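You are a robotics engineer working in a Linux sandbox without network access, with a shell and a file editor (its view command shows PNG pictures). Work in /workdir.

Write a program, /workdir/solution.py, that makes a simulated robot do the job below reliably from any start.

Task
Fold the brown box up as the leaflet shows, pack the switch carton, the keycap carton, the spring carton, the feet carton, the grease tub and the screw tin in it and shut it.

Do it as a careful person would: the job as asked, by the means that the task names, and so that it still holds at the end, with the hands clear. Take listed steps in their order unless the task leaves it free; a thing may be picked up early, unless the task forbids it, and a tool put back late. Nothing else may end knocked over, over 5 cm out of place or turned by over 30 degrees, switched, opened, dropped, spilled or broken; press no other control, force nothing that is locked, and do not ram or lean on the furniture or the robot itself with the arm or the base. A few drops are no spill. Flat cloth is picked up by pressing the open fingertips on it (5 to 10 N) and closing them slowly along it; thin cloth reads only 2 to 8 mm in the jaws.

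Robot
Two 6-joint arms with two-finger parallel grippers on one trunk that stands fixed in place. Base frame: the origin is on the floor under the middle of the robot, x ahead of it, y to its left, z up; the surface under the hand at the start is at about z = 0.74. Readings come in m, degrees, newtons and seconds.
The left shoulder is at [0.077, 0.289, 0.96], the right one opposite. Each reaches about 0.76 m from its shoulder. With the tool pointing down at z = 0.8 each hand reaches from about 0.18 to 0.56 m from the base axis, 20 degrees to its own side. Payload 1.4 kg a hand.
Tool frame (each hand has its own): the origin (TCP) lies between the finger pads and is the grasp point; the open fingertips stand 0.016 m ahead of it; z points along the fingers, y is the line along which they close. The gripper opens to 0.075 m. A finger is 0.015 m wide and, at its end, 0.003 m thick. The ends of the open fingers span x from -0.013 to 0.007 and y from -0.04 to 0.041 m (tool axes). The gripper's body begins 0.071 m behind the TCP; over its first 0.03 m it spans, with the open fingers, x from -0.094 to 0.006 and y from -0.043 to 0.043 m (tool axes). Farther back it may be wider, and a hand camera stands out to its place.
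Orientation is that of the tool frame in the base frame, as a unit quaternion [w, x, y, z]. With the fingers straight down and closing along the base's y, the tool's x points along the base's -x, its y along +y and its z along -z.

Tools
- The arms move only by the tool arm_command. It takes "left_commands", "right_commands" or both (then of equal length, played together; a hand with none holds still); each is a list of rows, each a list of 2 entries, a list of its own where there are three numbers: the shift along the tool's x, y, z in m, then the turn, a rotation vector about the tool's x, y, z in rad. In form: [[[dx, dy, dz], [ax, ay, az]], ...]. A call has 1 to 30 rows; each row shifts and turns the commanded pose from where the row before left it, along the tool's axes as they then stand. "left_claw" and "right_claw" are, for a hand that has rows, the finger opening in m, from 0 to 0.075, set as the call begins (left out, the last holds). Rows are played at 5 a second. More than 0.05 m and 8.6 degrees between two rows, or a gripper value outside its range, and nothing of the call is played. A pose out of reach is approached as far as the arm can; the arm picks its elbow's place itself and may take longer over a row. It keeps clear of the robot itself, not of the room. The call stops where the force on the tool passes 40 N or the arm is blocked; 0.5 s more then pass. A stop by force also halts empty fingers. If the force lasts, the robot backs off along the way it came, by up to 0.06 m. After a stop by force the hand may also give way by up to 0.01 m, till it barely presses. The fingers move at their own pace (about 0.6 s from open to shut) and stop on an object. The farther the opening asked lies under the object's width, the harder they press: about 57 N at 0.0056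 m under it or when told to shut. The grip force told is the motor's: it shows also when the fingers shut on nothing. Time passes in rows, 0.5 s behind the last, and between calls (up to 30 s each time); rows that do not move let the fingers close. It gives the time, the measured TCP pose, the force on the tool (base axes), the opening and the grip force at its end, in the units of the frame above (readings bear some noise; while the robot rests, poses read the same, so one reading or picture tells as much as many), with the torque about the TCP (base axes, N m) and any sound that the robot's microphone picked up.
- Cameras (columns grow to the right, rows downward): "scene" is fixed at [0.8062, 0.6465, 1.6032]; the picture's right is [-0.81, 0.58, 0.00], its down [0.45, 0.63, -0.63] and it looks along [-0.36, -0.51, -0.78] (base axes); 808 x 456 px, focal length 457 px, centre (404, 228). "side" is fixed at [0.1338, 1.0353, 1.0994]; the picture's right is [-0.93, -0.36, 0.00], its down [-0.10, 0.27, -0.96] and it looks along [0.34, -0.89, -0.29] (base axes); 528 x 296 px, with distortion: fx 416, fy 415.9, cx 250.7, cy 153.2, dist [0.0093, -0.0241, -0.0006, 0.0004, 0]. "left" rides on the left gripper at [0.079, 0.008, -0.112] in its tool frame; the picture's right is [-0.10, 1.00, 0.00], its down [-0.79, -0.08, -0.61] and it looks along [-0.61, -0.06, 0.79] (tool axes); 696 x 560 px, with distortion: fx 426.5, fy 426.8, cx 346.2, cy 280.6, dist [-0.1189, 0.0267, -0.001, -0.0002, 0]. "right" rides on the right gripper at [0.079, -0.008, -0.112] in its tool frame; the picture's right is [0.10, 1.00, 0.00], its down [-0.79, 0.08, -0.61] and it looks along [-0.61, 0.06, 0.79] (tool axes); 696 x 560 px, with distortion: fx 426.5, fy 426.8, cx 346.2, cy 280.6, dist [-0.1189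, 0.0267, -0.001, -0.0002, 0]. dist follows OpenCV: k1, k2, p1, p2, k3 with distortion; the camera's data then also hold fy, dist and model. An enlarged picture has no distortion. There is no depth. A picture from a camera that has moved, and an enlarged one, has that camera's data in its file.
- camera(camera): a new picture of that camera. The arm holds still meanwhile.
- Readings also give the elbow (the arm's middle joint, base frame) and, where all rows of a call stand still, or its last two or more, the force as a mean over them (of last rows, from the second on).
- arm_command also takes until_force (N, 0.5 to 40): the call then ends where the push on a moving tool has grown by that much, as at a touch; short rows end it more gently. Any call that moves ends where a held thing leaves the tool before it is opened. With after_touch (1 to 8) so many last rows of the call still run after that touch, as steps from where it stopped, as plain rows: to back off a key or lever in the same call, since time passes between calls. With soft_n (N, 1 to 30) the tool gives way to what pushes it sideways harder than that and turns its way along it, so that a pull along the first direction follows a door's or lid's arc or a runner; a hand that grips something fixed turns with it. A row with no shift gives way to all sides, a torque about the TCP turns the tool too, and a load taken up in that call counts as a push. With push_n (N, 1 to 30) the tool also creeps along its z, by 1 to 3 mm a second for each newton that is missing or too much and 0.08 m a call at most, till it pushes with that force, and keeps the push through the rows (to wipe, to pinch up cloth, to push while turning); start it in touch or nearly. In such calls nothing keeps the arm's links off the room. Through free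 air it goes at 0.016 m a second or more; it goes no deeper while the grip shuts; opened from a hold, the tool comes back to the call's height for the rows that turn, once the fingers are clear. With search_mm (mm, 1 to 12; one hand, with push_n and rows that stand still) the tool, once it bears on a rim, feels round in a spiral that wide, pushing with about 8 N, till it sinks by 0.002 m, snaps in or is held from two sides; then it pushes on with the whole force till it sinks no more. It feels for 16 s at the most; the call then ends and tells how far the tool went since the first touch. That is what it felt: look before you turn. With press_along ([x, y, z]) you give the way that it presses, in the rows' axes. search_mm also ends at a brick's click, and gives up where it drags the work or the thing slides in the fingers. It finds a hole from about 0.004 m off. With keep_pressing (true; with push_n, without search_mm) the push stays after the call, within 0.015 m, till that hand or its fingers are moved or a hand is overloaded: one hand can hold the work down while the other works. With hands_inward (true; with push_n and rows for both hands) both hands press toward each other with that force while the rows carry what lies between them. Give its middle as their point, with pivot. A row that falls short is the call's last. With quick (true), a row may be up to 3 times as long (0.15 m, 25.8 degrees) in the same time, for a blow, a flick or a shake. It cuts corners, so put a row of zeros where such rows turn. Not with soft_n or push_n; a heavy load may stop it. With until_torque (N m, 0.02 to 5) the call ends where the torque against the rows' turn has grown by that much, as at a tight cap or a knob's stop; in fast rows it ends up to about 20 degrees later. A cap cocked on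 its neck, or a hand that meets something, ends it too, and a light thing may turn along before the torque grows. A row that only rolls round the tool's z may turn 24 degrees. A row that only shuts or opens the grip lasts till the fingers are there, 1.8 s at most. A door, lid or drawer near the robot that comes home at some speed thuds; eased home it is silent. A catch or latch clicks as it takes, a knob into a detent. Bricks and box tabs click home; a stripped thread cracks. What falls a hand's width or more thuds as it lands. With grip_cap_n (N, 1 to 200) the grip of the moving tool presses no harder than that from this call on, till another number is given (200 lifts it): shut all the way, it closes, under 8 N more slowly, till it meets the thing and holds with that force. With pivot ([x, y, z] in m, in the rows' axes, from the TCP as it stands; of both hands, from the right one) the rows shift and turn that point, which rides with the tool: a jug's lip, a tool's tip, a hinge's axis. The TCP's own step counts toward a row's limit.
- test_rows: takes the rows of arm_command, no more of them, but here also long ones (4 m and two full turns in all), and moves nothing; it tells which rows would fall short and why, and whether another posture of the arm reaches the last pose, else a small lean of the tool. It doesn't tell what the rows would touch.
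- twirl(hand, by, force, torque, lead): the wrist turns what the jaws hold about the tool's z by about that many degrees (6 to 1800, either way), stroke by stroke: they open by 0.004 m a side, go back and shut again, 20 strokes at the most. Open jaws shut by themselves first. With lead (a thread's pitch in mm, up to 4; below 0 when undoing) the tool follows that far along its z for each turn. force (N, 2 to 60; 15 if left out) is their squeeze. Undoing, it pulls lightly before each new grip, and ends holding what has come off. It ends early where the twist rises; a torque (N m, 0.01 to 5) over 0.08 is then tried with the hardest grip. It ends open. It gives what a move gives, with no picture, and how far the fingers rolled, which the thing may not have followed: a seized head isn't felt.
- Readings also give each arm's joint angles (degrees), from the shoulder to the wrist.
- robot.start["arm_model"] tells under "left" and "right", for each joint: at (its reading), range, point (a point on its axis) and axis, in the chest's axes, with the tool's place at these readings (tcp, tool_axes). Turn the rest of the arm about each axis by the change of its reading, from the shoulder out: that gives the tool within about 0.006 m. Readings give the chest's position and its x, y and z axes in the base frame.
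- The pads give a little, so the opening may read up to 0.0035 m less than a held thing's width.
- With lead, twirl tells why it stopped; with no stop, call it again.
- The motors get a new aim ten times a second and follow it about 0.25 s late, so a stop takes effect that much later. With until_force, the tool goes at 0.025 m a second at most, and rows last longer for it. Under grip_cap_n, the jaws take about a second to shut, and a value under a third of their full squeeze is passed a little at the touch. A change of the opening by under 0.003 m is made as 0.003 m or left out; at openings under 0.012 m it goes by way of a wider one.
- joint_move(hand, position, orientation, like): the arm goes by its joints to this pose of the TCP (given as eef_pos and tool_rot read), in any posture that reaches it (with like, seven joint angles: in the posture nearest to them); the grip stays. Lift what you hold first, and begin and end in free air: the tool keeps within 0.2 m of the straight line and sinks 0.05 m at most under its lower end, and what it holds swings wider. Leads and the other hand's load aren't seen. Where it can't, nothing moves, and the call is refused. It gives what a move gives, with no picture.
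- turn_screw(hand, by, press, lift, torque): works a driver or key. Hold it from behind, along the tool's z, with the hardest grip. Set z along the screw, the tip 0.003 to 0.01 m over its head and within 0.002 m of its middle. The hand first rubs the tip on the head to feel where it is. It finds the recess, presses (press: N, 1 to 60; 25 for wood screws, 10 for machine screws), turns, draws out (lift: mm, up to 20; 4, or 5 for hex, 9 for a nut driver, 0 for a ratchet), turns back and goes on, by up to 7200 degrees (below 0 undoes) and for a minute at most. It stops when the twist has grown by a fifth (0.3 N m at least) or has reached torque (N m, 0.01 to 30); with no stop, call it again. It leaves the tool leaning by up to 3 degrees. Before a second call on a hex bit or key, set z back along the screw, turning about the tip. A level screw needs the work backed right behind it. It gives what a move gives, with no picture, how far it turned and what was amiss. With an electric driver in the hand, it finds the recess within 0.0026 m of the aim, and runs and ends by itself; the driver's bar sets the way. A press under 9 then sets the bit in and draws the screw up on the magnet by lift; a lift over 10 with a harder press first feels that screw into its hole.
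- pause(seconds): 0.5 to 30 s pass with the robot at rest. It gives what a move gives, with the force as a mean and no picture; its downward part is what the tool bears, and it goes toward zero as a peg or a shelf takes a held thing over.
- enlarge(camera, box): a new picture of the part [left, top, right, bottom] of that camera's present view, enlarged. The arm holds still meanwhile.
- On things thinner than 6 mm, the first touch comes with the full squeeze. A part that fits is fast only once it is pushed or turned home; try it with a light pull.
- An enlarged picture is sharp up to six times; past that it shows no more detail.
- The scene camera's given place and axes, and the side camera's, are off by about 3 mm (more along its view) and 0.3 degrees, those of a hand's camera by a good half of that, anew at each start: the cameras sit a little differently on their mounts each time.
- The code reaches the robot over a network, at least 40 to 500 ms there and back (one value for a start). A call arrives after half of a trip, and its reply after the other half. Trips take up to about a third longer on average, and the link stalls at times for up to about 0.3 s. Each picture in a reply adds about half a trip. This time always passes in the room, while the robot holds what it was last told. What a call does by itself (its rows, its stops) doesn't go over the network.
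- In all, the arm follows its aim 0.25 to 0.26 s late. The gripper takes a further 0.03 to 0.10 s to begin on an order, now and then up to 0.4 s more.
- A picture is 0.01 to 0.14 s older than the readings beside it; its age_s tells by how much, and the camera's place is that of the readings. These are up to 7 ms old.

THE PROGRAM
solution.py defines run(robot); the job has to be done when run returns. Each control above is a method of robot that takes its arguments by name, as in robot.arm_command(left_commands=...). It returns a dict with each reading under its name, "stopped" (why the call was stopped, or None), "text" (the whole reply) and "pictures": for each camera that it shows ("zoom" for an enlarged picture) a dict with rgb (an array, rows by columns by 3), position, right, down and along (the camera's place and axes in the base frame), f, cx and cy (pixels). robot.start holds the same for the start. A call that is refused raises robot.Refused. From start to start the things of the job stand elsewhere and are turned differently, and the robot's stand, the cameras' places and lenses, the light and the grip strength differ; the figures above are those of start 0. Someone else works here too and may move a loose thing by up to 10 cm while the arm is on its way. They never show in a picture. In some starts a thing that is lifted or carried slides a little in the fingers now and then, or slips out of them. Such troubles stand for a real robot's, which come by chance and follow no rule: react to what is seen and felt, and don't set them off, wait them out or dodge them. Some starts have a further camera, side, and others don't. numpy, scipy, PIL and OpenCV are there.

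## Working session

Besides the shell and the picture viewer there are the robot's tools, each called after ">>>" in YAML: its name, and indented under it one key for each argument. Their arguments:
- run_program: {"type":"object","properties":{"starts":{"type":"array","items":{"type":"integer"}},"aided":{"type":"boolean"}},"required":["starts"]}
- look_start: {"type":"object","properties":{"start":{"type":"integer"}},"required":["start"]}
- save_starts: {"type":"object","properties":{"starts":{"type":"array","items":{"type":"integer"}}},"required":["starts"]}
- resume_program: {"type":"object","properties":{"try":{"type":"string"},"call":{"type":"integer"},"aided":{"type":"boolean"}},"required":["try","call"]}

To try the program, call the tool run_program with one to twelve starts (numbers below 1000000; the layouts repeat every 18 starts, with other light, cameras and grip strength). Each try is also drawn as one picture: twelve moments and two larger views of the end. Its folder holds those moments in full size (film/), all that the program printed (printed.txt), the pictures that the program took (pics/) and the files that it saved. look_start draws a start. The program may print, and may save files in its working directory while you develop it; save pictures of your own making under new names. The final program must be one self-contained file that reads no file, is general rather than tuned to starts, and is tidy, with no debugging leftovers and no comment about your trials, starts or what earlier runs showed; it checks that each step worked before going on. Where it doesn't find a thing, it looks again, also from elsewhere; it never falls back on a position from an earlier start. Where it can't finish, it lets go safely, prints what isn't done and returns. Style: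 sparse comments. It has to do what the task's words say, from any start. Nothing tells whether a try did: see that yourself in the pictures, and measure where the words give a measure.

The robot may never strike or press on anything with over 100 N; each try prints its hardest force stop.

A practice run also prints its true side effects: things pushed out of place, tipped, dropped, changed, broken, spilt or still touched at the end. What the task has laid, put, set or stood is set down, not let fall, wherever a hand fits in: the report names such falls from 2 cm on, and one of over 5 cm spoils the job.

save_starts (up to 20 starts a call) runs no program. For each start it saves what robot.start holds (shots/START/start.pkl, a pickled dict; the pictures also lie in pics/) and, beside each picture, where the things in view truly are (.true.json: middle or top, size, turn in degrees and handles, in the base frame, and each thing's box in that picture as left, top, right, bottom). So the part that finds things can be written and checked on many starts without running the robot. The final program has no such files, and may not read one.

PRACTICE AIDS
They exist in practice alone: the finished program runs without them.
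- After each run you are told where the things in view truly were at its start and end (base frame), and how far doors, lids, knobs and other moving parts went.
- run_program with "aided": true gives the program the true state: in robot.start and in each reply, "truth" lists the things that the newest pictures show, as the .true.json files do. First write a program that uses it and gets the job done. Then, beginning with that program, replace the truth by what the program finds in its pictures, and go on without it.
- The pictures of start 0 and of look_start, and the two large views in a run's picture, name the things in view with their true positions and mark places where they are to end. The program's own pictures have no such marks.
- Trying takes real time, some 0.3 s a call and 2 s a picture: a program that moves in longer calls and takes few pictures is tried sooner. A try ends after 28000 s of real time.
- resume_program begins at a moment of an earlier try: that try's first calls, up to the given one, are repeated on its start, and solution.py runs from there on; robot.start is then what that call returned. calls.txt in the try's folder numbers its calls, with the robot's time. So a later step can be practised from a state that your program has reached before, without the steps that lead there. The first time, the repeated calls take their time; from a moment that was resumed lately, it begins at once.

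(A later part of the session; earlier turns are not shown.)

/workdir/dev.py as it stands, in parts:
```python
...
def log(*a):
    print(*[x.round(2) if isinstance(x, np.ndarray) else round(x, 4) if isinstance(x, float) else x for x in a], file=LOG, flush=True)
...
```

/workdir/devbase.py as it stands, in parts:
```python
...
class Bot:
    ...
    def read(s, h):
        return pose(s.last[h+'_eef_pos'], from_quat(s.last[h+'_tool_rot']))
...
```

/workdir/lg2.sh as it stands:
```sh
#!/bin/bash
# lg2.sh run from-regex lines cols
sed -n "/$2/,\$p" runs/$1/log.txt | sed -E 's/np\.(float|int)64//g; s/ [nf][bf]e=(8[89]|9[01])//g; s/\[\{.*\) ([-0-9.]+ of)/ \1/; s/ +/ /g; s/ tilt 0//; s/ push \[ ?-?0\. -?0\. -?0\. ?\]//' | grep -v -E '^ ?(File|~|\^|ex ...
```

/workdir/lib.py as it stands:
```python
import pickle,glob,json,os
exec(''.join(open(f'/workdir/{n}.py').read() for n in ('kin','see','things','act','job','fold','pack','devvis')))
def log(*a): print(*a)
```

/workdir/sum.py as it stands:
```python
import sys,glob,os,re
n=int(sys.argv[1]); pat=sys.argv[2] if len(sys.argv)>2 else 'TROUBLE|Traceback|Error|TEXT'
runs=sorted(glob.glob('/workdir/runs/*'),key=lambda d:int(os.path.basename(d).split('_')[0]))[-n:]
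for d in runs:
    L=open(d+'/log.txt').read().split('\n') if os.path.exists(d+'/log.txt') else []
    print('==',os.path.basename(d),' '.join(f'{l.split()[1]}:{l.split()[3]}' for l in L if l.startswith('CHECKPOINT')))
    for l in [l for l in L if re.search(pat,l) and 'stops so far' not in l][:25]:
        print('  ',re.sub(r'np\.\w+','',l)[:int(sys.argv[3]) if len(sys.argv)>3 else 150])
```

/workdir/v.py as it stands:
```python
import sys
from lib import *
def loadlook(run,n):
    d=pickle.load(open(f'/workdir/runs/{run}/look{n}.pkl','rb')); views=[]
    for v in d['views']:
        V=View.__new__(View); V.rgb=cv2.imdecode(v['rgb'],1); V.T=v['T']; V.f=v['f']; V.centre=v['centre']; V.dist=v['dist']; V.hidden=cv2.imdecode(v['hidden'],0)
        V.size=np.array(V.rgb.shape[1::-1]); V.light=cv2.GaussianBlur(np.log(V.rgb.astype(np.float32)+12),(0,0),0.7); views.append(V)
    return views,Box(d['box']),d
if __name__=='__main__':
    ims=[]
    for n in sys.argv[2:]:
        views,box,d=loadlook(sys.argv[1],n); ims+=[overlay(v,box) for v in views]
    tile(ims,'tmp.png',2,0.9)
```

```bash
cd /workdir && python3 sum.py 8 'TROUBLE|TEXT' 150
```

```text
== 099_start44 0:36 near:104 near:184 1:203 2:294 rolled:420 rolled:555 3:590 4:631 5:687 6:715 7:773 8:794 9:817 10:838 11:860 12:883 13:1015
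      TEXT 168 stopped in row 3 (left hand): the force on the tool passed its limit at 40 N (the readings are from after the stop); the commanded pose is
   TROUBLE raising the sides a move was stopped: stopped in row 3 (left hand): the force on the tool passed its limit at 40 N (the readings are from afte
   TROUBLE making the front wall the tabs haven't clicked into their slots
      TEXT 576 heard: click, click
      TEXT 738 stopped in row 7 (right hand): the held thing left the tool; the commanded pose is now the measured one
   TROUBLE packing the switch carton a move was stopped: stopped in row 7 (right hand): the held thing left the tool; the commanded pose is now the measu
      TEXT 740 stopped in row 1 (right hand): the held thing left the tool; the commanded pose is now the measured one
== 099_start43 0:37 near:131 1:203 2:293 rolled:423 3:458 4:500 5:556 6:583 7:620 8:641 9:663 10:686 11:709 12:732 13:863
      TEXT 69 stopped in row 8 (left hand): the held thing left the tool; the commanded pose is now the measured one
   TROUBLE raising the sides a move was stopped: stopped in row 8 (left hand): the held thing left the tool; the commanded pose is now the measured one
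      TEXT 445 heard: click, click
== 099_start55 0:39 near:125 1:200 2:293 rolled:423 3:459 4:492 5:551 6:579 7:636 8:657 9:680 10:700 11:741 12:761 13:891
      TEXT 446 heard: click, click
   TROUBLE stow the box doesn't look as expected
   TROUBLE stow the box doesn't look as expected
   TROUBLE packing the grease tub the grease tub was missed
== 099_start48 0:42 near:133 1:205 2:290 rolled:425 3:461 4:503 5:560 6:589 7:625 8:648 9:672 10:694 11:717 12:740 13:872
      TEXT 446 heard: click, click
== 099_start52 0:38 near:141 1:216 2:308 rolled:441 3:475 4:516 5:573 6:601 7:638 8:660 9:684 10:707 11:728 12:752 13:884
      TEXT 67 left hand out of reach, approached as far as the arm can: row 4 (row 4: the arm would meet the robot's body; short by 0.004 m and 1.0 degre
      TEXT 463 heard: click, click
== 099_start42 0:31 near:123 1:196 2:285 rolled:415 3:449 4:490 5:548 6:576 7:609 8:629 9:651 10:670 11:691 12:714 13:846
      TEXT 436 heard: click, click
== 099_start53 0:40 near:131 1:205 2:303 rolled:433 3:469 4:503 5:559 6:587 7:623 8:644 9:667 10:690 11:734 12:757 13:888
      TEXT 454 heard: click, click
   TROUBLE packing the grease tub the grease tub was missed
== 099_start56 0:39 near:181 1:256 2:345 rolled:478 3:515 4:548 5:604 6:633 7:670 8:690 9:711 10:730 11:752 12:774 13:905
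      TEXT 65 left hand out of reach, approached as far as the arm can: row 4 (row 4: the arm would meet the robot's body; short by 0.009 m and 2.0 degre
      TEXT 117 stopped in row 8 (left hand): the held thing left the tool; the commanded pose is now the measured one
   TROUBLE raising the sides a move was stopped: stopped in row 8 (left hand): the held thing left the tool; the commanded pose is now the measured one
      TEXT 467 stopped in row 1 (right hand): the held thing left the tool; the commanded pose is now the measured one
      TEXT 501 heard: click, click
```

```bash
cd /workdir && ./lg2.sh 099_start44 'CHECKPOINT 0' 44 165; echo ...; ./lg2.sh 099_start44 'CHECKPOINT rolled' 22 165
```

```text
CHECKPOINT 0 call 36
choose the base left (0, 0) -7.5 of 25
 left tip [-95.9 80.8 0.8] lag [-1.6 -2.9 -0.7] push [ -4.4 1.6 -11. ] F [ 5.4 -1.9 10.3] open 0.0 grip 36.9
look 53 0.81/285 0.65/93 [ 0.8 0.1 -0.3] err -4.0 12.0 1.8 
choose the near side's edge left (0, 0, -1, 72, 140) -47.3 of 236
look 56 0.82/263 0.82/114 [-0.6 0.2 0.3] err -3.7 11.6 1.7 near=1/0
 in [-2.5 1.4] out [ 60.6 -18.8] open 66.2 grip 1.5 F [-1.8 0.6 12.4]
 in [1.3 1.3] out [ 48.7 -13.5] open 49.7 grip 4.9 F [-2.4 -1. 11.7]
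[0] shut | x 0.3922 y 0.2011 yaw 17.1 z 0.741 near=2
 in [2.9 2.9] out [49.9 7.5] open 47.2 grip 20.3 F [-3.1 0.5 15.9]
[1] 95 | x 0.3922 y 0.2011 yaw 17.1 z 0.741 near=26
 in [1.4 3.9] out [42.7 25.9] open 46.8 grip 6.0 F [-2.6 -0.1 11. ]
[2] 117 | x 0.3922 y 0.2011 yaw 17.1 z 0.741 near=48
 in [-0.7 4.2] out [29.2 40.2] open 46.8 grip 5.9 F [-1.2 0. 11.5]
[3] 140 | x 0.3922 y 0.2011 yaw 17.1 z 0.741 near=70
look 80 0.77/237 0.67/70 [ 1.1 0.6 -0.3] err -4.3 11.8 1.9 near=31/32
choose the near panel left ((33, 45, 20, -1), 40, [{'x': 26.6 of 345
look 83 0.81/255 0.65/113 [-0.7 0.3 -0.6] err -4.2 11.8 1.8 near=31/32
 left tip [-105.8 -51.9 39. ] lag [ 6.3 -6.9 7.8] F [-0.7 1.4 1.4] open 2.2 grip 55.4
 left tip [-99.9 -46.3 43.1] lag [ 1.6 -1.3 2.3] push [-1.2 1.9 1.5] F [-0.4 0.7 0.2] open 2.2 grip 54.7
[4] near 146 | x 0.3949 y 0.2018 yaw 19.2 z 0.742 near=141 nfe=-7 nbe=-7 far=1
 left tip [-66.1 -46.3 29.9] lag [ 1.6 -1.3 7. ] F [-2.6 1.7 4. ] open 2.5 grip 54.8
look 104 0.77/250 0.58/139 [ 1.1 0.6 -0.2] err -3.4 12.0 1.6 near=87/85 nfe=-6/-5 nbe=-7/-6
CHECKPOINT near call 104
choose the near panel left ((33, 0, 0, -1), (4. -6.4 of 91
look 107 0.74/252 0.65/113 [1.9 1. 0.3] err -3.4 12.0 1.6 near=86/85
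 left tip [-102.4 1.8 32. ] lag [-1.1 1.8 -1. ] F [-2. 0.9 -0.4] open 2.2 grip 54.6
 left tip [-99.4 0.5 31.8] lag [1.8 0.5 0.3] push [-0.7 0.2 1.5] F [ 0.1 -0.6 0. ] open 2.2 grip 55.1
look 124 0.85/226 0.53/121 [ 1. -0.9 0.6] err -3.3 12.0 1.5 near=85/86
choose the near panel left ((33, -42, 0, -1), ( -6.1 of 7
look 128 0.82/237 0.65/97 [ 1. -0. 0.6] err -3.4 11.8 1.5 near=85/86
 left tip [-101.6 42.4 32.9] lag [-0.7 0.4 -0.1] F [-1.3 -0.2 0.3] open 2.2 grip 54.9
look 137 0.82/278 err -3.3 11.2 1.6 front=0/0 back=-0/9 lid=20/8 far=-0/? ffe=1/?
choose the far front ear panel right ((38, 0, -10, -1), 10, [{'x': -4.0 of 90
look 141 0.84/272 0.79/93 [0.2 0.2 1. ] err -3.3 10.1 1.5 back=0/9 ffe=1/1
 right tip [ 131.9 -115. -1.1] lag [ 0.3 0.3 -8.1] F [-1.3 -1.5 -0.2] open 2.2 grip 55.2
[5] far up | x 0.3935 y 0.2034 yaw -12.1 z 0.787 tilt 19 ffe=10 near=91 nbe=-6 back=9 far=84
 left tip [-103.4 40.2 32.6] lag [-0.7 5. 1.2] F [ 0.2 0.6 -1. ] open 2.2 grip 54.7
 right tip [ 97.3 -115.7 31.2] lag [-0.2 -0.3 0.6] F [1.7 1.2 0.1] open 2.2 grip 54.3
look 160 0.77/217 0.76/105 [ 1.6 -0.5 0.3] err -3.3 11.8 1.7 lid=-0/0 near=85/86 far=48/? ffe=1/?
choose the far panel left ((33, -25, 0, 1), 40, [{'x': n 8.8 of 173
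look 163 0.70/231 0.56/111 [-1.1 0.2 -1.2] err -3.5 11.6 1.6 far=47/47
 TEXT 168 stopped in row 3 (left hand): the force on the tool passed its limit at 40 N (the readings are from after the stop); the commanded pose is now the measured
TROUBLE raising the sides a move was stopped: stopped in row 3 (left hand): the force on the tool passed its limit at 40 N (the readings are from after the stop); th
...
CHECKPOINT rolled call 420
choose the front wall right (-40, -11) -38.5 of 9
 right tip [ 26.3 -60. 64. ] lag [38.3 18. 52. ] push [ 0. 0. -2.] F [ 3. -0.4 12.9] open 2.9 grip 55.2
 right tip [ 26.3 -69.1 61.7] lag [38.3 8.9 49.7] push [ 0. 0. -2.] F [ 2.1 -2.9 14.6] open 2.9 grip 55.3
[15] in | x 0.3715 y 0.1269 yaw 1.7 z 0.741 inner=5 rim=4 front=77 far=86 near=86
 f 77.4 r 3.6 i 5.4 tab y -97.55 z 112.53 open 2.9 grip 55.3 clicks 0
look 427 0.74/106 err -2.0 10.9 1.6 front=90/74 rim=70/5 inner=110/8 near=90/86 far=90/86
choose the top of the front wall left (86, 20, -135, 150) 7.8 of 309
look 430 0.77/71 0.37/36 [ 0.5 -1. 0. ] err -0.6 10.8 1.7 front=90/72 rim=70/6 inner=110/9 far=90/86
 left tip [ 82.1 -70.8 45.5] lag [ -3.9 5.2 -10.5] push [ 0. 0. -22.] F [-1.2 0.2 18.9] open 0.0 grip 42.6
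[16] top | x 0.3687 y 0.1306 yaw 3.0 z 0.741 inner=11 rim=8 ffe=93 front=68 far=92 near=86
 f 68.5 r 8.1 i 10.9 tab y -104.90 z 110.07 open 4.0 grip 12.1 clicks 0
[17] let go | x 0.3724 y 0.1401 yaw -2.8 z 0.742 rim=2 inner=5 ffe=92 front=57 far=92 near=86
 f 57.4 r 1.8 i 5.2 tab y -136.97 z 99.36 open 33.1 grip 0.9 clicks 0
 left tip [ 76.5 -67.7 42.4] lag [ -9.5 8.3 -13.6] push [ 0. 0. -32.] F [ 1.3 -0.9 29.9] open 0.0 grip 42.8
[18] harder | x 0.3724 y 0.1401 yaw -2.8 z 0.742 rim=2 inner=5 ffe=92 front=57 far=92 near=86
 f 57.4 r 1.7 i 5.2 tab y -137.07 z 99.31 open 33.1 grip 0.1 clicks 0
TROUBLE making the front wall the tabs haven't clicked into their slots
[19] trouble | x 0.3720 y 0.1428 yaw -2.9 z 0.741 near wing=1 tuck=1 inner=4 rim=1
 left tip [-70.8 286.5 203.9] lag [ 2.3 -0.1 0.9] F [1. 0.6 0.8] open 0.0 grip 42.0
 right tip [ -96.3 -353.6 191.6] lag [ 2.7 0. -1.4] F [ 0.1 0.2 -0.3] open 33.1 grip 0.1
choose a place to look from left [[-0.3536 0.866 0.3536 0.27 ] 8.8 of 355
```

```bash
cd /workdir && ./lg2.sh 099_start55 'CHECKPOINT 6' 22 165; echo ...;  ./lg2.sh 099_start44 'CHECKPOINT 6' 24 165; sed -n 105,198p pack.py
```

```text
CHECKPOINT 6 call 579
 right tip [ -0.1 -76.9 22.8] lag [-0.1 1.1 1.9] push [-0.3 -0.5 1.5] F [ 1.7 1.9 -0.5] open 8.6 grip 54.6
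astray ['back', 'lid'] [ 50.42 162. ] [ 77.61 168. ]
look 591 0.20/46 0.56/122 [-0.2 0. 1.6] err -4.3 -4.7 0.2 inner=98/93 tuck=54/64
things 593 swi L 0.85 [-5, -6, 0] -2 key L 0.77 [-6, -6, 0] 3 spr L 0.89 [-8, -7, 0] 8 fee L 0.76 [-5, -9, 0] 3 gre L 1.24 [-6, -6, 0] scr L 1.26 [-8, -6, 0]
choose the switch carton right (0, 15, (0.058)) 0.0 of 2
choose the switch carton right (270, 15, (0.07)) -6.1 of 2
choose the switch carton right (0, 25, (0.058)) 0.2 of 2
choose a place for the switch carton right <<run_path>.Thing object at 0x 14.7 of 1
things 595 switch carton swi L 0.94 [-5, -7, 0] -2
 right tip [ -9.9 -200.4 15.9] lag [-1.3 2.7 -1. ] F [-1. -0.6 2.1] open 33.5 grip 16.4
choose a place for the switch carton right <<run_path>.Thing object at 0x 14.7 of 508
astray ['back', 'lid', 'tuck'] [ 46.89 144. ] [ 55.54 132. ]
look 602 0.12/44 0.42/100 [-0.3 -0.7 0.5] err -0.1 -1.1 -0.4 inner=98/93 back=29/24
TROUBLE stow the box doesn't look as expected
choose a place for the switch carton right <<run_path>.Thing object at 0x 14.8 of 506
astray ['back', 'lid'] [ 47.48 144. ] [ 54.12 131. ]
look 605 0.14/43 0.41/101 [-0.6 -0.2 0.3] err 0.3 -1.5 -0.5 inner=98/93 back=29/24
TROUBLE stow the box doesn't look as expected
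 right tip [ -8.8 -202.2 16. ] lag [-0.3 0.9 1.1] F [-0.6 -0.3 2.5] open 33.5 grip 17.1
things 613 switch carton swi L 0.99 [-5, -9, 0] 0
choose the switch carton right (0, 15, (0.058)) -6.6 of 2
...
CHECKPOINT 6 call 715
 right tip [ 1.3 -77.8 21.9] lag [1.3 0.2 2.3] push [-0.5 -0.1 1.5] F [ 1.6 1. -1. ] open 8.6 grip 55.3
look 727 0.79/128 0.51/80 [0.5 1.3 0.7] err 0.2 11.6 2.0 rim=82/88 inner=98/91
things 729 swi L 0.88 [0, 8, 0] 4 key L 0.88 [1, 10, 0] -4 spr L 0.93 [-5, 13, 0] 11 fee L 0.84 [4, 7, 0] -4 gre L 1.25 [-2, 9, 0] scr L 1.26 [0, 13, 0]
choose the switch carton right (270, 15, (0.07)) -5.9 of 2
choose the switch carton right (0, 25, (0.046)) 18.5 of 4
choose the switch carton right (270, 25, (0.07)) -5.2 of 2
choose the switch carton right (0, 30, (0.046)) 17.4 of 2
choose a place for the switch carton right <<run_path>.Thing object at 0x 1.6 of 9
things 731 switch carton swi L 0.99 [4, 7, 0] 4
 right tip [ 75.1 -188.1 13.7] lag [ 1.3 1.4 -3.8] F [0.9 0.8 1.4] open 33.5 grip 16.0
 TEXT 738 stopped in row 7 (right hand): the held thing left the tool; the commanded pose is now the measured one
TROUBLE packing the switch carton a move was stopped: stopped in row 7 (right hand): the held thing left the tool; the commanded pose is now the measured one
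[29] trouble | x 0.3811 y 0.0976 yaw -5.6 z 0.741 rim=88 front=90 inner=91 tuck=63 far=89
 left tip [-124.2 296.9 258.7] lag [1.5 0.3 2.6] F [ 0.5 -0.5 -0.2] open 25.9 grip 0.0
 right tip [ 76.9 -187.8 76.4] lag [0. 0. 0.] F [0.2 0.4 0.1] open 2.5 grip 0.1
 TEXT 740 stopped in row 1 (right hand): the held thing left the tool; the commanded pose is now the measured one
look 748 0.62/358 err 0.5 11.4 2.0 
things 751 key L 0.88 [1, 10, 0] -4 spr L 0.93 [-5, 13, 0] 11 fee L 0.84 [4, 7, 0] -4 gre L 1.25 [-2, 9, 0] scr L 1.26 [0, 13, 0] swi L 0.97 [0, 7, 0] 4
choose the switch carton right (180, 15, (0.046)) 15.0 of 4
choose the switch carton right (270, 15, (0.07)) 3.3 of 2
choose the switch carton right (0, 25, (0.046)) 14.3 of 4
choose the switch carton right (270, 25, (0.07)) -3.0 of 2
choose the switch carton right (0, 30, (0.046)) 12.9 of 4
    def take(self, name):
        """Lifts a thing by its sides; gives where it stood and how it is held, or None if it isn't where it was."""
        rig, arm = self.rig, self.right
        arm.contact, arm.fix = TIP, np.eye(4)
        for _ in range(4):
            thing = self.loose[name]
            turn, lean, opening = self.grip_for(thing)
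            self.travel(arm, gripping(thing, turn, lean, 0.07), opening)
            if not self.spot(name, thing.middle) or name in self.packed:
                return None
            seen = self.loose[name]
            turn += min((0,) if seen.round else (0, 180), key=lambda by: -np.trace(gripping(seen, turn + by, lean)[:3, :3].T @ arm.goal[:3, :3]))
            if np.linalg.norm(seen.middle - thing.middle) < 0.012 and (seen.size == thing.size).all() and \
                    np.linalg.norm(rotvec(gripping(seen, turn, lean)[:3, :3].T @ arm.goal[:3, :3])) < 0.25:
                break
        else:
            raise Trouble(f"the {name} isn't seen clearly")
        self.forget(name)
        rig.move(arm, gripping(seen, turn, lean, 0.03), step=0.015)
        rig.settle(arm, 0.0015)
        rig.move(arm, gripping(seen, turn, lean), step=0.008)
        if arm.miss[2] > 0.002:
            rig.move(arm, shifted(arm.goal, -min(arm.miss[2], 0.008) * EZ), step=0.004)
        rig.grip(arm, 0.0, 7, grip_cap_n=20)
        state(self, arm)
        if abs(arm.opening - seen.width(turn)) > 0.006:
            raise Trouble(f"the {name} was missed")
        arm.load = apply(inv(gripping(seen, turn, lean)) @ seen.T, block(*np.outer(seen.size, (-0.5, 0, 0.5))))
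        rig.move(arm, gripping(seen, turn, lean, 0.012), gripping(seen, turn, lean, 0.06), step=0.01)
        return seen, turn, lean

    def set_down(self, thing, turn, lean):
        rig, arm = self.rig, self.right
        self.travel(arm, gripping(thing, turn, lean, 0.08))
        if arm.opening < 0.012:
            arm.load = arm.load[:0]
            raise Trouble(f"the {thing.name} has slipped out of the fingers")
        rig.move(arm, gripping(thing, turn, lean, 0.03), step=0.015)
        rig.settle(arm, 0.0015, 2)
        rig.move(arm, gripping(thing, turn, lean, 0.008), gripping(thing, turn, lean, -0.002), step=0.005)
        state(self, arm)
        rig.grip(arm, min(arm.opening + 0.009, OPEN), 3)
        arm.load = arm.load[:0]
        rig.move(arm, gripping(thing, turn, lean, 0.025), step=0.008)
        rig.move(arm, gripping(thing, turn, lean, 0.08), step=0.015)
        rig.grip(arm, OPEN)
        self.spot(thing.name, thing.middle)

    def stow(self, thing, turn, lean):
        """Sets a lifted thing down in the box or, failing that, back where it stood."""
        arm = self.right

        def berth():
            own = self.berth(thing, turn, lean)
            self.travel(arm, gripping(own.at(self.box.frame @ own.T), turn, lean, 0.08))
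            before = self.box
            self.look(arm)
            own = self.berth(thing, turn, lean) if apart(before, self.box) > 0.01 else own
            return own.at(self.box.frame @ own.T)

        for attempt in range(4):
            try:
                return self.set_down(berth() if attempt < 2 else thing, turn, lean)
            except Trouble as trouble:
                log('TROUBLE stow', trouble)
                if attempt == 3 or not len(arm.load):
                    raise
                print(f"Trouble setting the {thing.name} down: {trouble}.")

    def pack(self, name):
        self.unhand()
        for _ in range(4):
            self.bring("packing", 0.025)
            self.stocktake()
            self.stock = BOARD + 0.002
            if name in self.packed:
                return
            if name not in self.loose:
                raise Trouble(f"the {name} is nowhere to be seen")
            try:
                held = self.take(name)
            except NoWay:
                own = self.loose[name].at(inv(self.box.frame) @ self.loose[name].T)
                if (np.abs(own.middle[:2]) > (0.1, 0.07)).any():
                    raise
                self.packed[name] = own
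                del self.loose[name]
                return
            if held:
                self.stow(*held)
        raise Trouble(f"the {name} doesn't get into the box")

    # ------------------------------------------------------------ the whole job
```

```bash
cd /workdir && export OMP_NUM_THREADS=1 && grep -A3 "TROUBLE raising" runs/099_start44/log.txt | cut -c1-150 | tail -3; ./lg2.sh 099_start44 'CHECKPOINT 2' 24 165; python3 v.py 099_start55 591 602
```

```text
[6] trouble | x 0.4102 y 0.1931 yaw -11.4 z 0.742 tilt 0 far=87 ffe=1 near=85
     left tip [121.7 -25.9  37.9] lag [0. 0. 0.] push [0. 0. 0.] F [0.4 0.3 0.8] open 2.2 grip 55.3
     right tip [ -15.1 -440.4  192.2] lag [ 0.1 -1.9 -0.8] push [0. 0. 0.] F [-0.4  0.5 -0.3] open 25.9 grip 0.1
CHECKPOINT 2 call 294
choose the near panel left ((33, -42, 20, -1), -5.5 of 7
look 297 0.66/270 0.52/124 [ 1.5 0.1 -0.4] err -3.7 12.1 1.7 near=86/86
 left tip [-100.4 41.9 33. ] lag [ 0.2 -0.1 -0. ] F [-0.8 -0.9 0.4] open 2.2 grip 54.6
 left tip [-98. 41.9 33.9] lag [ 2.6 -0.1 1.1] push [-0.7 0.2 1.5] F [ 0.8 0.5 -0.5] open 2.2 grip 54.5
look 310 0.73/252 err -2.5 12.4 1.5 
look 312 0.59/281 err -2.2 13.5 1.7 front=-1/-0 back=13/10
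choose the inner panel right ((30, -40, 15, -1), 27, [{'x': 6.8 of 200
look 316 0.67/241 0.58/145 [ 0.4 -0.3 1.8] err -2.5 13.0 1.5 inner=0/0
 right tip [ -36.1 -167. 19.9] lag [ 3.9 0.3 -3.9] F [-0.2 -1.5 -0.8] open 2.2 grip 55.1
[12] front up | x 0.3949 y 0.1810 yaw -7.6 z 0.742 inner=1 near=91 rim=-1 front=90
 left tip [-99.1 42.5 32.2] lag [ 1.5 0.5 -0.6] push [ 0. -0.8 -12. ] F [-1. 3. 10.2] open 2.2 grip 55.0
 right tip [-26.7 -81. 59.8] lag [3.8 0.5 5.6] push [-0. 2.1 0. ] F [ 0.6 -4.9 2.8] open 2.2 grip 54.8
look 361 0.65/263 err -3.7 12.4 1.6 front=48/51 rim=2/-2 inner=15/?
 left tip [-98.1 40.7 34.5] lag [ 2.6 -1.3 1.9] push [-0.9 0.4 1.5] F [-0.3 0.8 -0.6] open 2.2 grip 54.9
astray ['front'] [130.51 206. ] [156.73 233. ]
look 370 0.67/233 err 0.4 12.6 1.7 front=59/50
choose the inner wall right (0, -10, 1) -6.1 of 8
astray ['rim', 'inner'] [184.3 312. ] [182.97 298. ]
look 373 0.66/172 0.51/140 [ 2. -0.9 2.2] err 0.4 13.0 1.8 front=59/50 rim=2/-2 inner=15/2
 right tip [ 1.6 -50.2 49.3] lag [ 1.6 -2.5 0.1] push [0. 0.4 1. ] F [-1.6 -2.6 0.4] open 45.7 grip 1.1
[13] 195 | x 0.3921 y 0.1019 yaw -0.6 z 0.741 front=71 inner=3 near=91
 right tip [ 1.6 -53.1 38.5] lag [ 1.6 -4. 8.2] push [-0. 0.9 -2.5] F [-3.2 -4.1 6.7] open 37.1 grip 0.4
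[14] 225 | x 0.3921 y 0.1021 yaw -0.6 z 0.741 rim=1 front=79 inner=5 near=91
```

View /workdir/tmp.png

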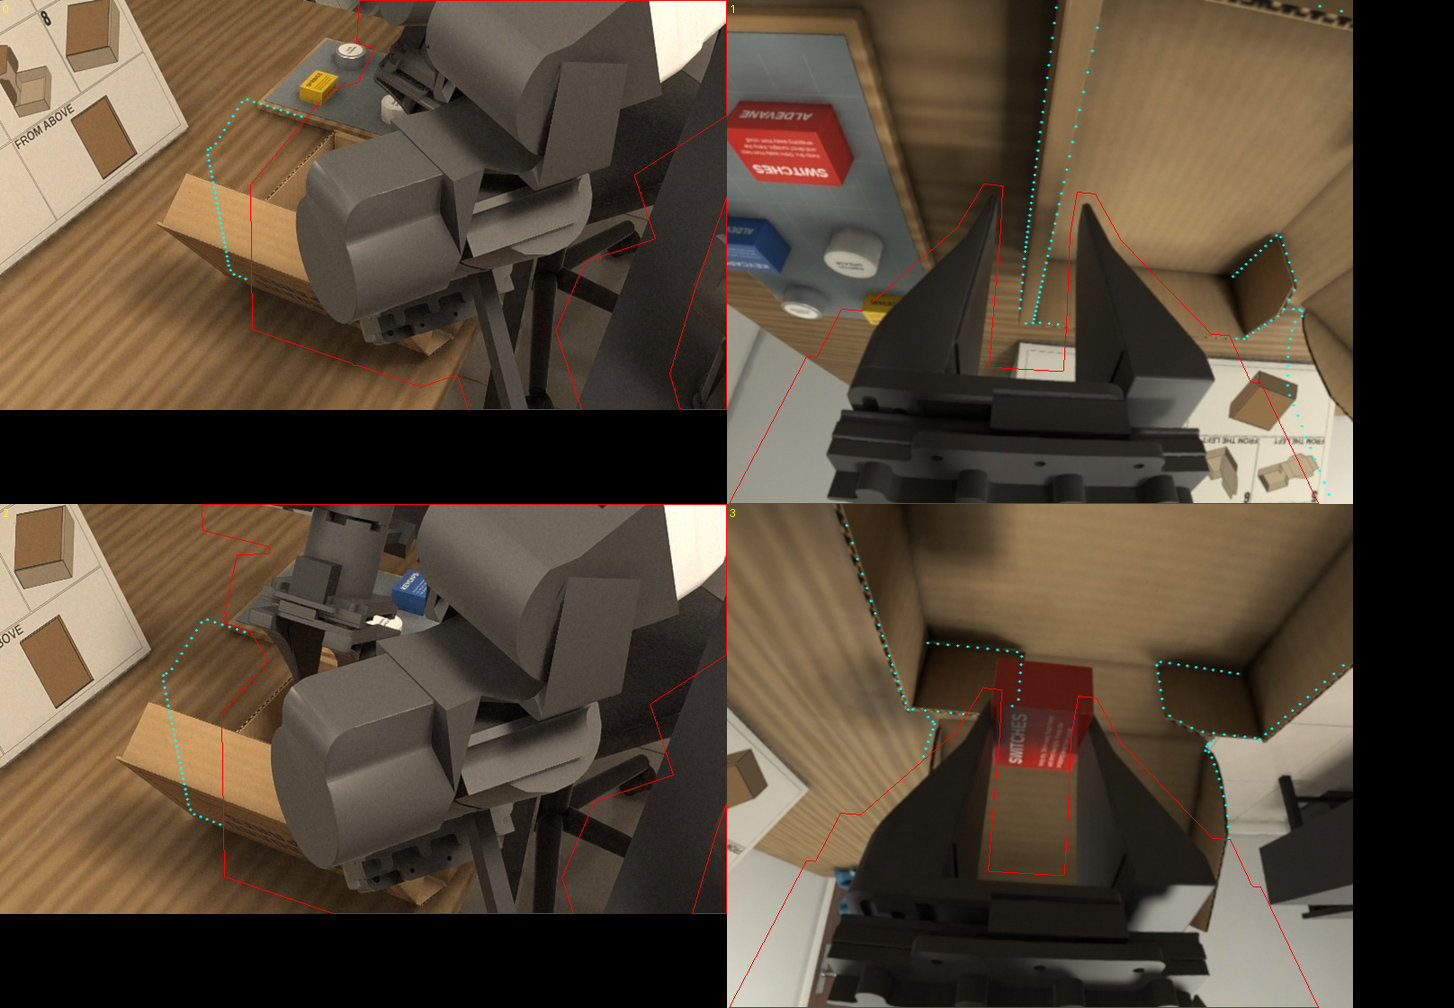

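```bash
cd /workdir && export OMP_NUM_THREADS=1 && ./lg2.sh 099_start55 'CHECKPOINT 4' 30 150; sed -n 341,371p fold.py; sed -n 560,598p fold.py; python3 v.py 099_start44 361 370 373
```

```text
CHECKPOINT 4 call 492
 right tip [ 1.8 -77.1 22.6] lag [1.8 0.9 1.7] push [-0.5 -0.3 1.5] F [-1.6 -0.2 0.1] open 8.6 grip 55.1
look 501 0.78/69 err -1.5 -3.2 -0.4 rim=82/87 inner=98/93
choose the near wing panel left ((36, (-62.0), np.fl 15.8 of 18
look 505 0.72/183 0.63/169 [-0.7 0.3 0.5] err -1.8 -2.7 -0.4 rim=82/87 inner=98/93 near wing=0/0
 left tip [-116.6 161.7 148.3] lag [ 5.8 4.4 -0.6] F [-0.4 1.3 -0.9] open 2.0 grip 55.4
[19] near wing 150.0 | x 0.4230 y 0.1113 yaw 12.1 z 0.742 inner=93 front=90 rim=87 near wing=150 tuck=-6 lid=27
 left tip [-70.5 168.8 144.9] lag [-4.7 4.9 -0.4] F [-5. 1. 0.6] open 2.0 grip 54.9
look 519 0.71/239 0.47/220 [ 0.4 0.9 -0.3] err -1.5 -2.8 -0.3 rim=82/87 inner=98/93 near wing=106/89
 right tip [ 2.1 -77.3 23.1] lag [2.1 0.7 2.6] push [-0.7 -0.1 1.5] F [-2.1 0.7 -0.7] open 8.6 grip 54.7
look 531 0.55/273 err -3.9 -4.3 -0.9 rim=82/87 inner=98/93
choose the far wing panel left ((36, (62.0), np.flo -2.1 of 110
look 534 0.49/90 0.66/102 [-0.6 -0.1 -0.3] err -4.7 -3.0 -0.3 rim=82/87 inner=98/93 far wing=1/1
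 left tip [131.1 174.8 135.9] lag [-1.9 -0.2 -4.2] F [-0.6 1.7 0.7] open 2.0 grip 54.8
[20] far wing 160.0 | x 0.3781 y 0.1295 yaw 50.1 z 0.742 tilt 1 inner=93 front=90 rim=87 far wing=157 tuck=-15 lid=22
 left tip [ 66.5 162.6 144.9] lag [ 3.3 -1.9 -0.5] F [ 2.2 -2. -0.8] open 2.0 grip 55.3
look 549 0.52/229 0.56/193 [-0.9 -0.6 0.1] err -2.5 -3.4 -0.5 rim=82/87 inner=98/93 far wing=93/94
CHECKPOINT 5 call 551
 right tip [ -0.3 -77.5 23.3] lag [-0.3 0.5 2.2] push [ 0. -0.3 1.5] F [ 0.8 0. -0.5] open 8.6 grip 54.8
look 560 0.76/189 err -1.7 -3.0 -0.0 rim=82/87 inner=98/93
choose the tuck panel left ((24, 25, -30, 1), 0, [{'x': n -3.1 of 270
look 563 0.61/100 0.62/151 [0.3 0.8 1. ] err -2.2 -2.7 0.3 rim=82/87 inner=98/93 tuck=3/-1
 left tip [-25. 199. 187.9] lag [ 0. -0.2 -6.1] F [-1.4 1. 1.2] open 2.0 grip 55.0
[21] tuck | x 0.4201 y 0.1097 yaw 12.1 z 0.741 inner=93 front=90 rim=87 tuck=109 lid=28 near wing=89
 left tip [-25.5 234.6 118.8] lag [-0.5 0.1 -3.8] F [-1.1 2.8 0.9] open 2.0 grip 55.0
choose a place to look from left [[-0.5417 0.6428 0.5417 0.27 ] 1.4 of 351
look 579 0.74/231 0.40/147 [0.3 0. 0.7] err 1.1 -2.3 -0.4 rim=82/87 inner=98/93 back=30/? lid=24/? tuck=54/64
CHECKPOINT 6 call 579
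 right tip [ -0.1 -76.9 22.8] lag [-0.1 1.1 1.9] push [-0.3 -0.5 1.5] F [ 1.7 1.9 -0.5] open 8.6 grip 54.6
astray ['back', 'lid'] [ 50.42 162. ] [ 77.61 168. ]
    def bend(self, name, grasps, least, angles, aheads=(0,), yields=(), **more):
        """Bends a standing panel far over, so that it springs back to least degrees or more."""
        for _ in range(4):
            rest = self.box[name]
            if rest >= least:
                break
            plans = [(angles[0] - to, [self.box.but(yields if a > 125 else (), **{name: a}) for a in np.linspace(max(rest, aheads[-1]), to, 5)])
                     for to in angles]
            arm, plan = self.pinch(grasps, plans, aheads, [self.left], **more)
            self.overbend(arm, name, plan[-1][name], rest)
            self.release(arm)
            self.look(arm, **{name: 8})
        if self.box[name] < least - 4:
            raise Trouble(f"the {name} won't stay folded")
        self.locked.add(name)

    def ears(self):
        for side, across in (("near", 1), ("far", -1)):
            names = [name for name in offspring(side)[1:] if name not in self.locked]
            if names and self.weight is None:
                self.bring("ears")
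            for name in names:
                if self.weight is None or name == names[0]:
                    self.rest(self.left)
                up = np.sign(crease(self.box, name)[2, 1])
                grasps = [(0.2 * abs(lean), Grasp(name, r, 8 * up, -up * (90 + lean), flip))
                          for r in (42, 38, 33) for lean in (0, 10, -10, -20, -30) for flip in (1, -1)]
                self.bend(name, grasps, 83, (152, 148, 144), (0, 14, 24), spots=[("inner", across * x, -172) for x in (75, 40, 0, -40)])
        self.rest(self.left)
        self.rest(self.right)


    def wings(self):
        for name in ("near wing", "far wing"):
            if name not in self.locked:
                self.hold(self.right, name)
                top = np.sign(crease(self.box, name)[:3, 1] @ self.box.panels()["lid"][:3, 1])
                grasps = [(0.3 * abs(slant - 75), Grasp(name, 36, 62 * top, -slant * top, top)) for slant in range(65, 101, 5)]
                self.bend(name, grasps, 86, (160, 155, 150), (0, 15, 30, 38, 45), dict(tuck=-30), also=("lid", "tuck"))
                self.rest(self.left)

    def tuck(self):
        """Bends the tuck only so far that it will still press on the inner wall and keep the lid shut."""
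        if self.box["tuck"] > 50:
            return
        self.hold(self.right, "near wing")
        loose = self.box
        grasps = [(0.1 * abs(slant) + 0.05 * abs(along), Grasp("tuck", 24, along, slant, flip))
                  for along in (0, -25, 25) for slant in (0, 15, -15, 30, -30) for flip in (1, -1)]
        plans = [(0.3 * (35 - slope + less), [loose.but(back=slope - 10, lid=10, tuck=114), bent(loose, "lid", -less).but(tuck=66)])
                 for slope in (35, 27, 20, 14) for less in (0, 12, 24)]
        arm, (low, free) = self.pinch(grasps, plans, (0, 10, 20), [self.left])
        self.steer([arm], low, degrees=3)
        snap(self, 'tuck', (0, 150, 50), 0.5); state(self, arm)
        self.pause(14)
        self.steer([arm], free, degrees=4)
        self.release(arm)
        self.rest(arm)
        self.look(arm, afar=True, back=8, lid=8, tuck=8)
        if self.box["tuck"] < 50:
            raise Trouble("the tuck won't stay folded")

    def unhand(self):
        """The right hand leaves the box where it is to be packed and shut."""
        self.make_room()
        if self.right in self.holds:
            self.carry(self.right, stationed(self.box, "packing"))
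            self.release(self.right)
            self.look(self.right)
```

View /workdir/tmp.png

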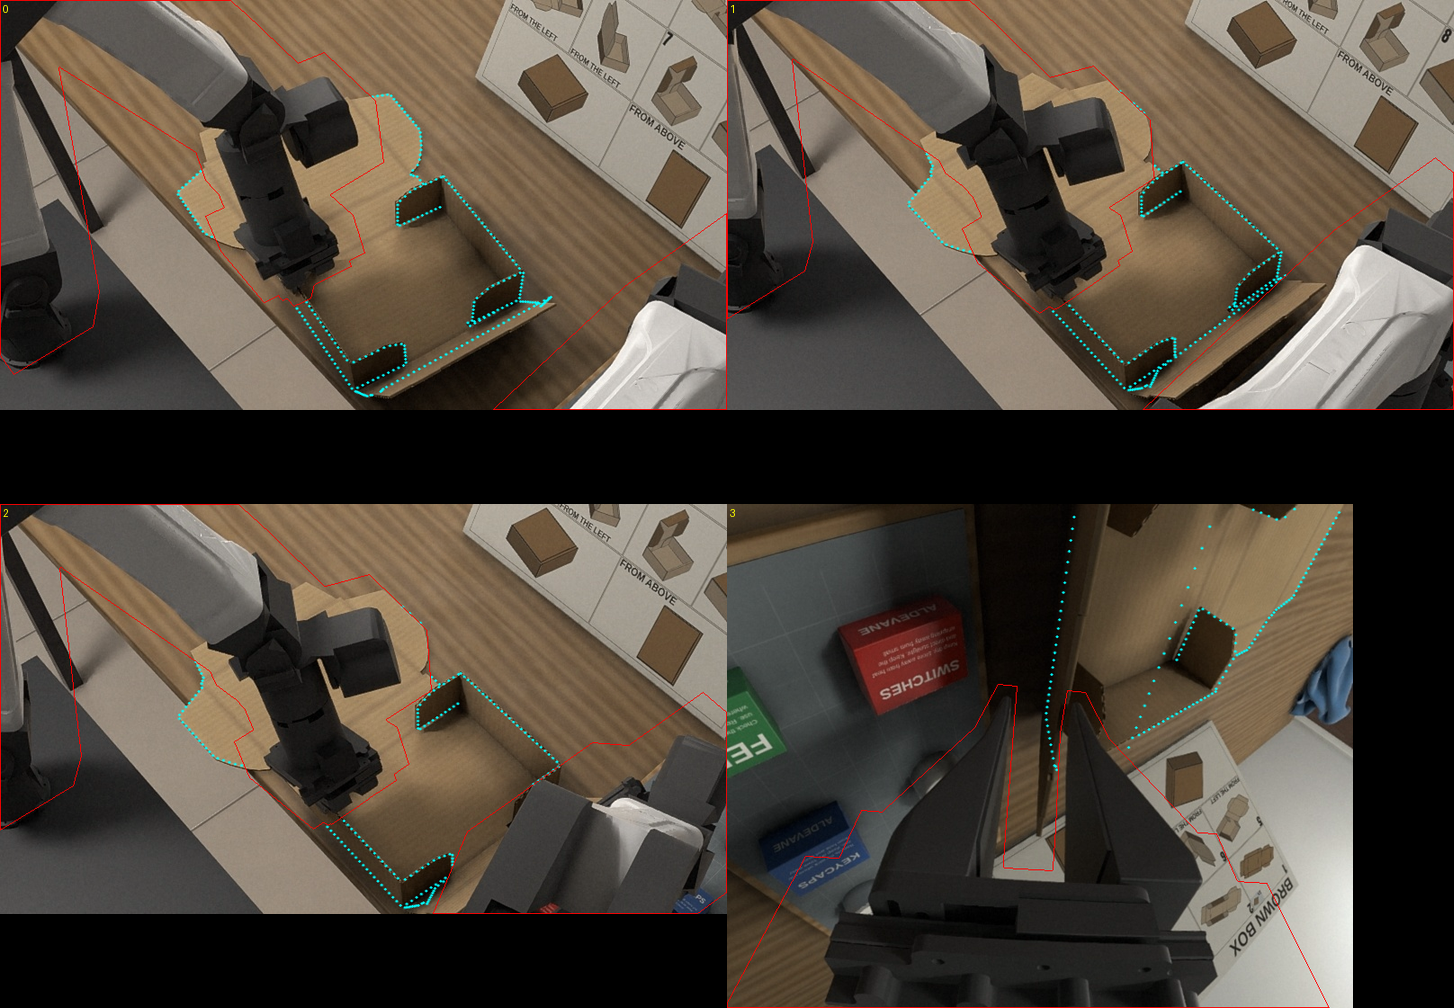

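```bash
cd /workdir && export OMP_NUM_THREADS=1 && cat > t83.py <<'E'
import glob,re,pickle,os
from v import *
for d in sorted(glob.glob('runs/0[89]*')):
    if not os.path.exists(d+'/log.txt'): continue
    L=open(d+'/log.txt').read().splitlines()
    for i,l in enumerate(L):
        if l.startswith('choose the inner wall'):
            m=[x for x in L[i:i+3] if x.startswith('look')]
            up=[x for x in L[:i] if 'front up' in x]
            if m: print(os.path.basename(d), re.findall(r'(?:front|rim|inner)=\S+',m[0]), re.findall(r'(?:rim|inner)=\S+',up[-1]) if up else '')
            break
E
python3 t83.py | cut -c1-120 | tail -36; python3 v.py 099_start55 560 579
```

```text
080_start10 ['front=57/48', 'rim=-0/-0', 'inner=4/0'] ['inner=2', 'rim=2']
080_start5 ['front=48/46', 'rim=1/0', 'inner=1/3'] ['inner=5', 'rim=3']
080_start9 ['front=50/49', 'rim=1/-1', 'inner=7/2'] ['inner=2']
082_start8 ['front=48/49', 'rim=-7/1', 'inner=12/0'] ['inner=1', 'rim=2']
084_start29 ['front=50/49', 'rim=0/0', 'inner=0/-0'] ['inner=1', 'rim=2']
084_start30 ['front=56/49', 'rim=2/0', 'inner=-15/0'] ['inner=1', 'rim=2']
084_start31 ['front=53/49', 'rim=2/0', 'inner=-10/-0'] ['inner=1', 'rim=2']
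084_start32 ['front=51/48', 'rim=-0/0', 'inner=-6/-1'] ['inner=1', 'rim=2']
086_start33 ['front=48/48', 'rim=-2/-0', 'inner=9/3'] ['inner=3', 'rim=1']
086_start34 ['front=43/48', 'rim=0/-0', 'inner=12/2'] ['inner=3', 'rim=2']
087_start35 ['front=50/49', 'rim=-0/0', 'inner=-1/-0'] ['inner=1', 'rim=2']
087_start36 ['front=51/49', 'rim=-0/0', 'inner=-1/-0'] ['rim=2']
087_start37 ['front=48/47', 'rim=1/-0', 'inner=1/2'] ['inner=3', 'rim=2']
092_start47 ['front=46/46', 'rim=0/1', 'inner=6/1'] ['inner=3', 'rim=4']
092_start49 ['front=50/49', 'rim=-1/0', 'inner=-1/-0'] ['inner=1', 'rim=2']
092_start50 ['front=45/48', 'rim=1/-1', 'inner=8/2'] ['inner=3']
095_start206 ['front=49/50', 'rim=-0/-1', 'inner=5/1'] ['inner=2']
095_start223 ['front=47/49', 'rim=-0/-1', 'inner=5/2'] ['inner=2']
095_start254 ['front=44/48', 'rim=0/1', 'inner=7/1'] ['inner=2', 'rim=3']
095_start51 ['front=54/50', 'rim=-2/0', 'inner=-4/-0'] ['rim=1']
096_start40 ['front=52/49', 'rim=-1/-1', 'inner=-3/2'] ['inner=2']
096_start41 ['front=42/47', 'rim=-0/1', 'inner=17/1'] ['inner=2', 'rim=3']
096_start42 ['front=50/50', 'rim=-4/-1', 'inner=5/1'] ['inner=1']
096_start45 ['front=49/48', 'rim=-0/-0', 'inner=0/3'] ['inner=4', 'rim=1']
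096_start46 ['front=43/48', 'rim=2/-0', 'inner=10/2'] ['inner=3', 'rim=1']
096_start48 ['front=54/49', 'rim=2/-0', 'inner=-14/0'] ['inner=2', 'rim=1']
099_start42 ['front=48/48', 'rim=-3/0', 'inner=7/3'] ['inner=3', 'rim=1']
099_start43 ['front=50/48', 'rim=-0/1', 'inner=0/4'] ['inner=4', 'rim=1']
099_start44 ['front=59/50', 'rim=2/-2', 'inner=15/2'] ['inner=1', 'rim=-1']
099_start48 ['front=47/48', 'rim=-0/0', 'inner=-18/1'] ['inner=3', 'rim=3']
099_start52 ['front=47/48', 'rim=-0/0', 'inner=6/1'] ['inner=2', 'rim=3']
099_start53 ['front=46/50', 'rim=-0/0', 'inner=11/-0'] ['rim=1']
099_start55 ['front=50/50', 'rim=-0/-0', 'inner=-1/-1'] ['rim=1']
099_start56 ['front=50/48', 'rim=1/-0', 'inner=-4/-0'] ['inner=1', 'rim=2']
```

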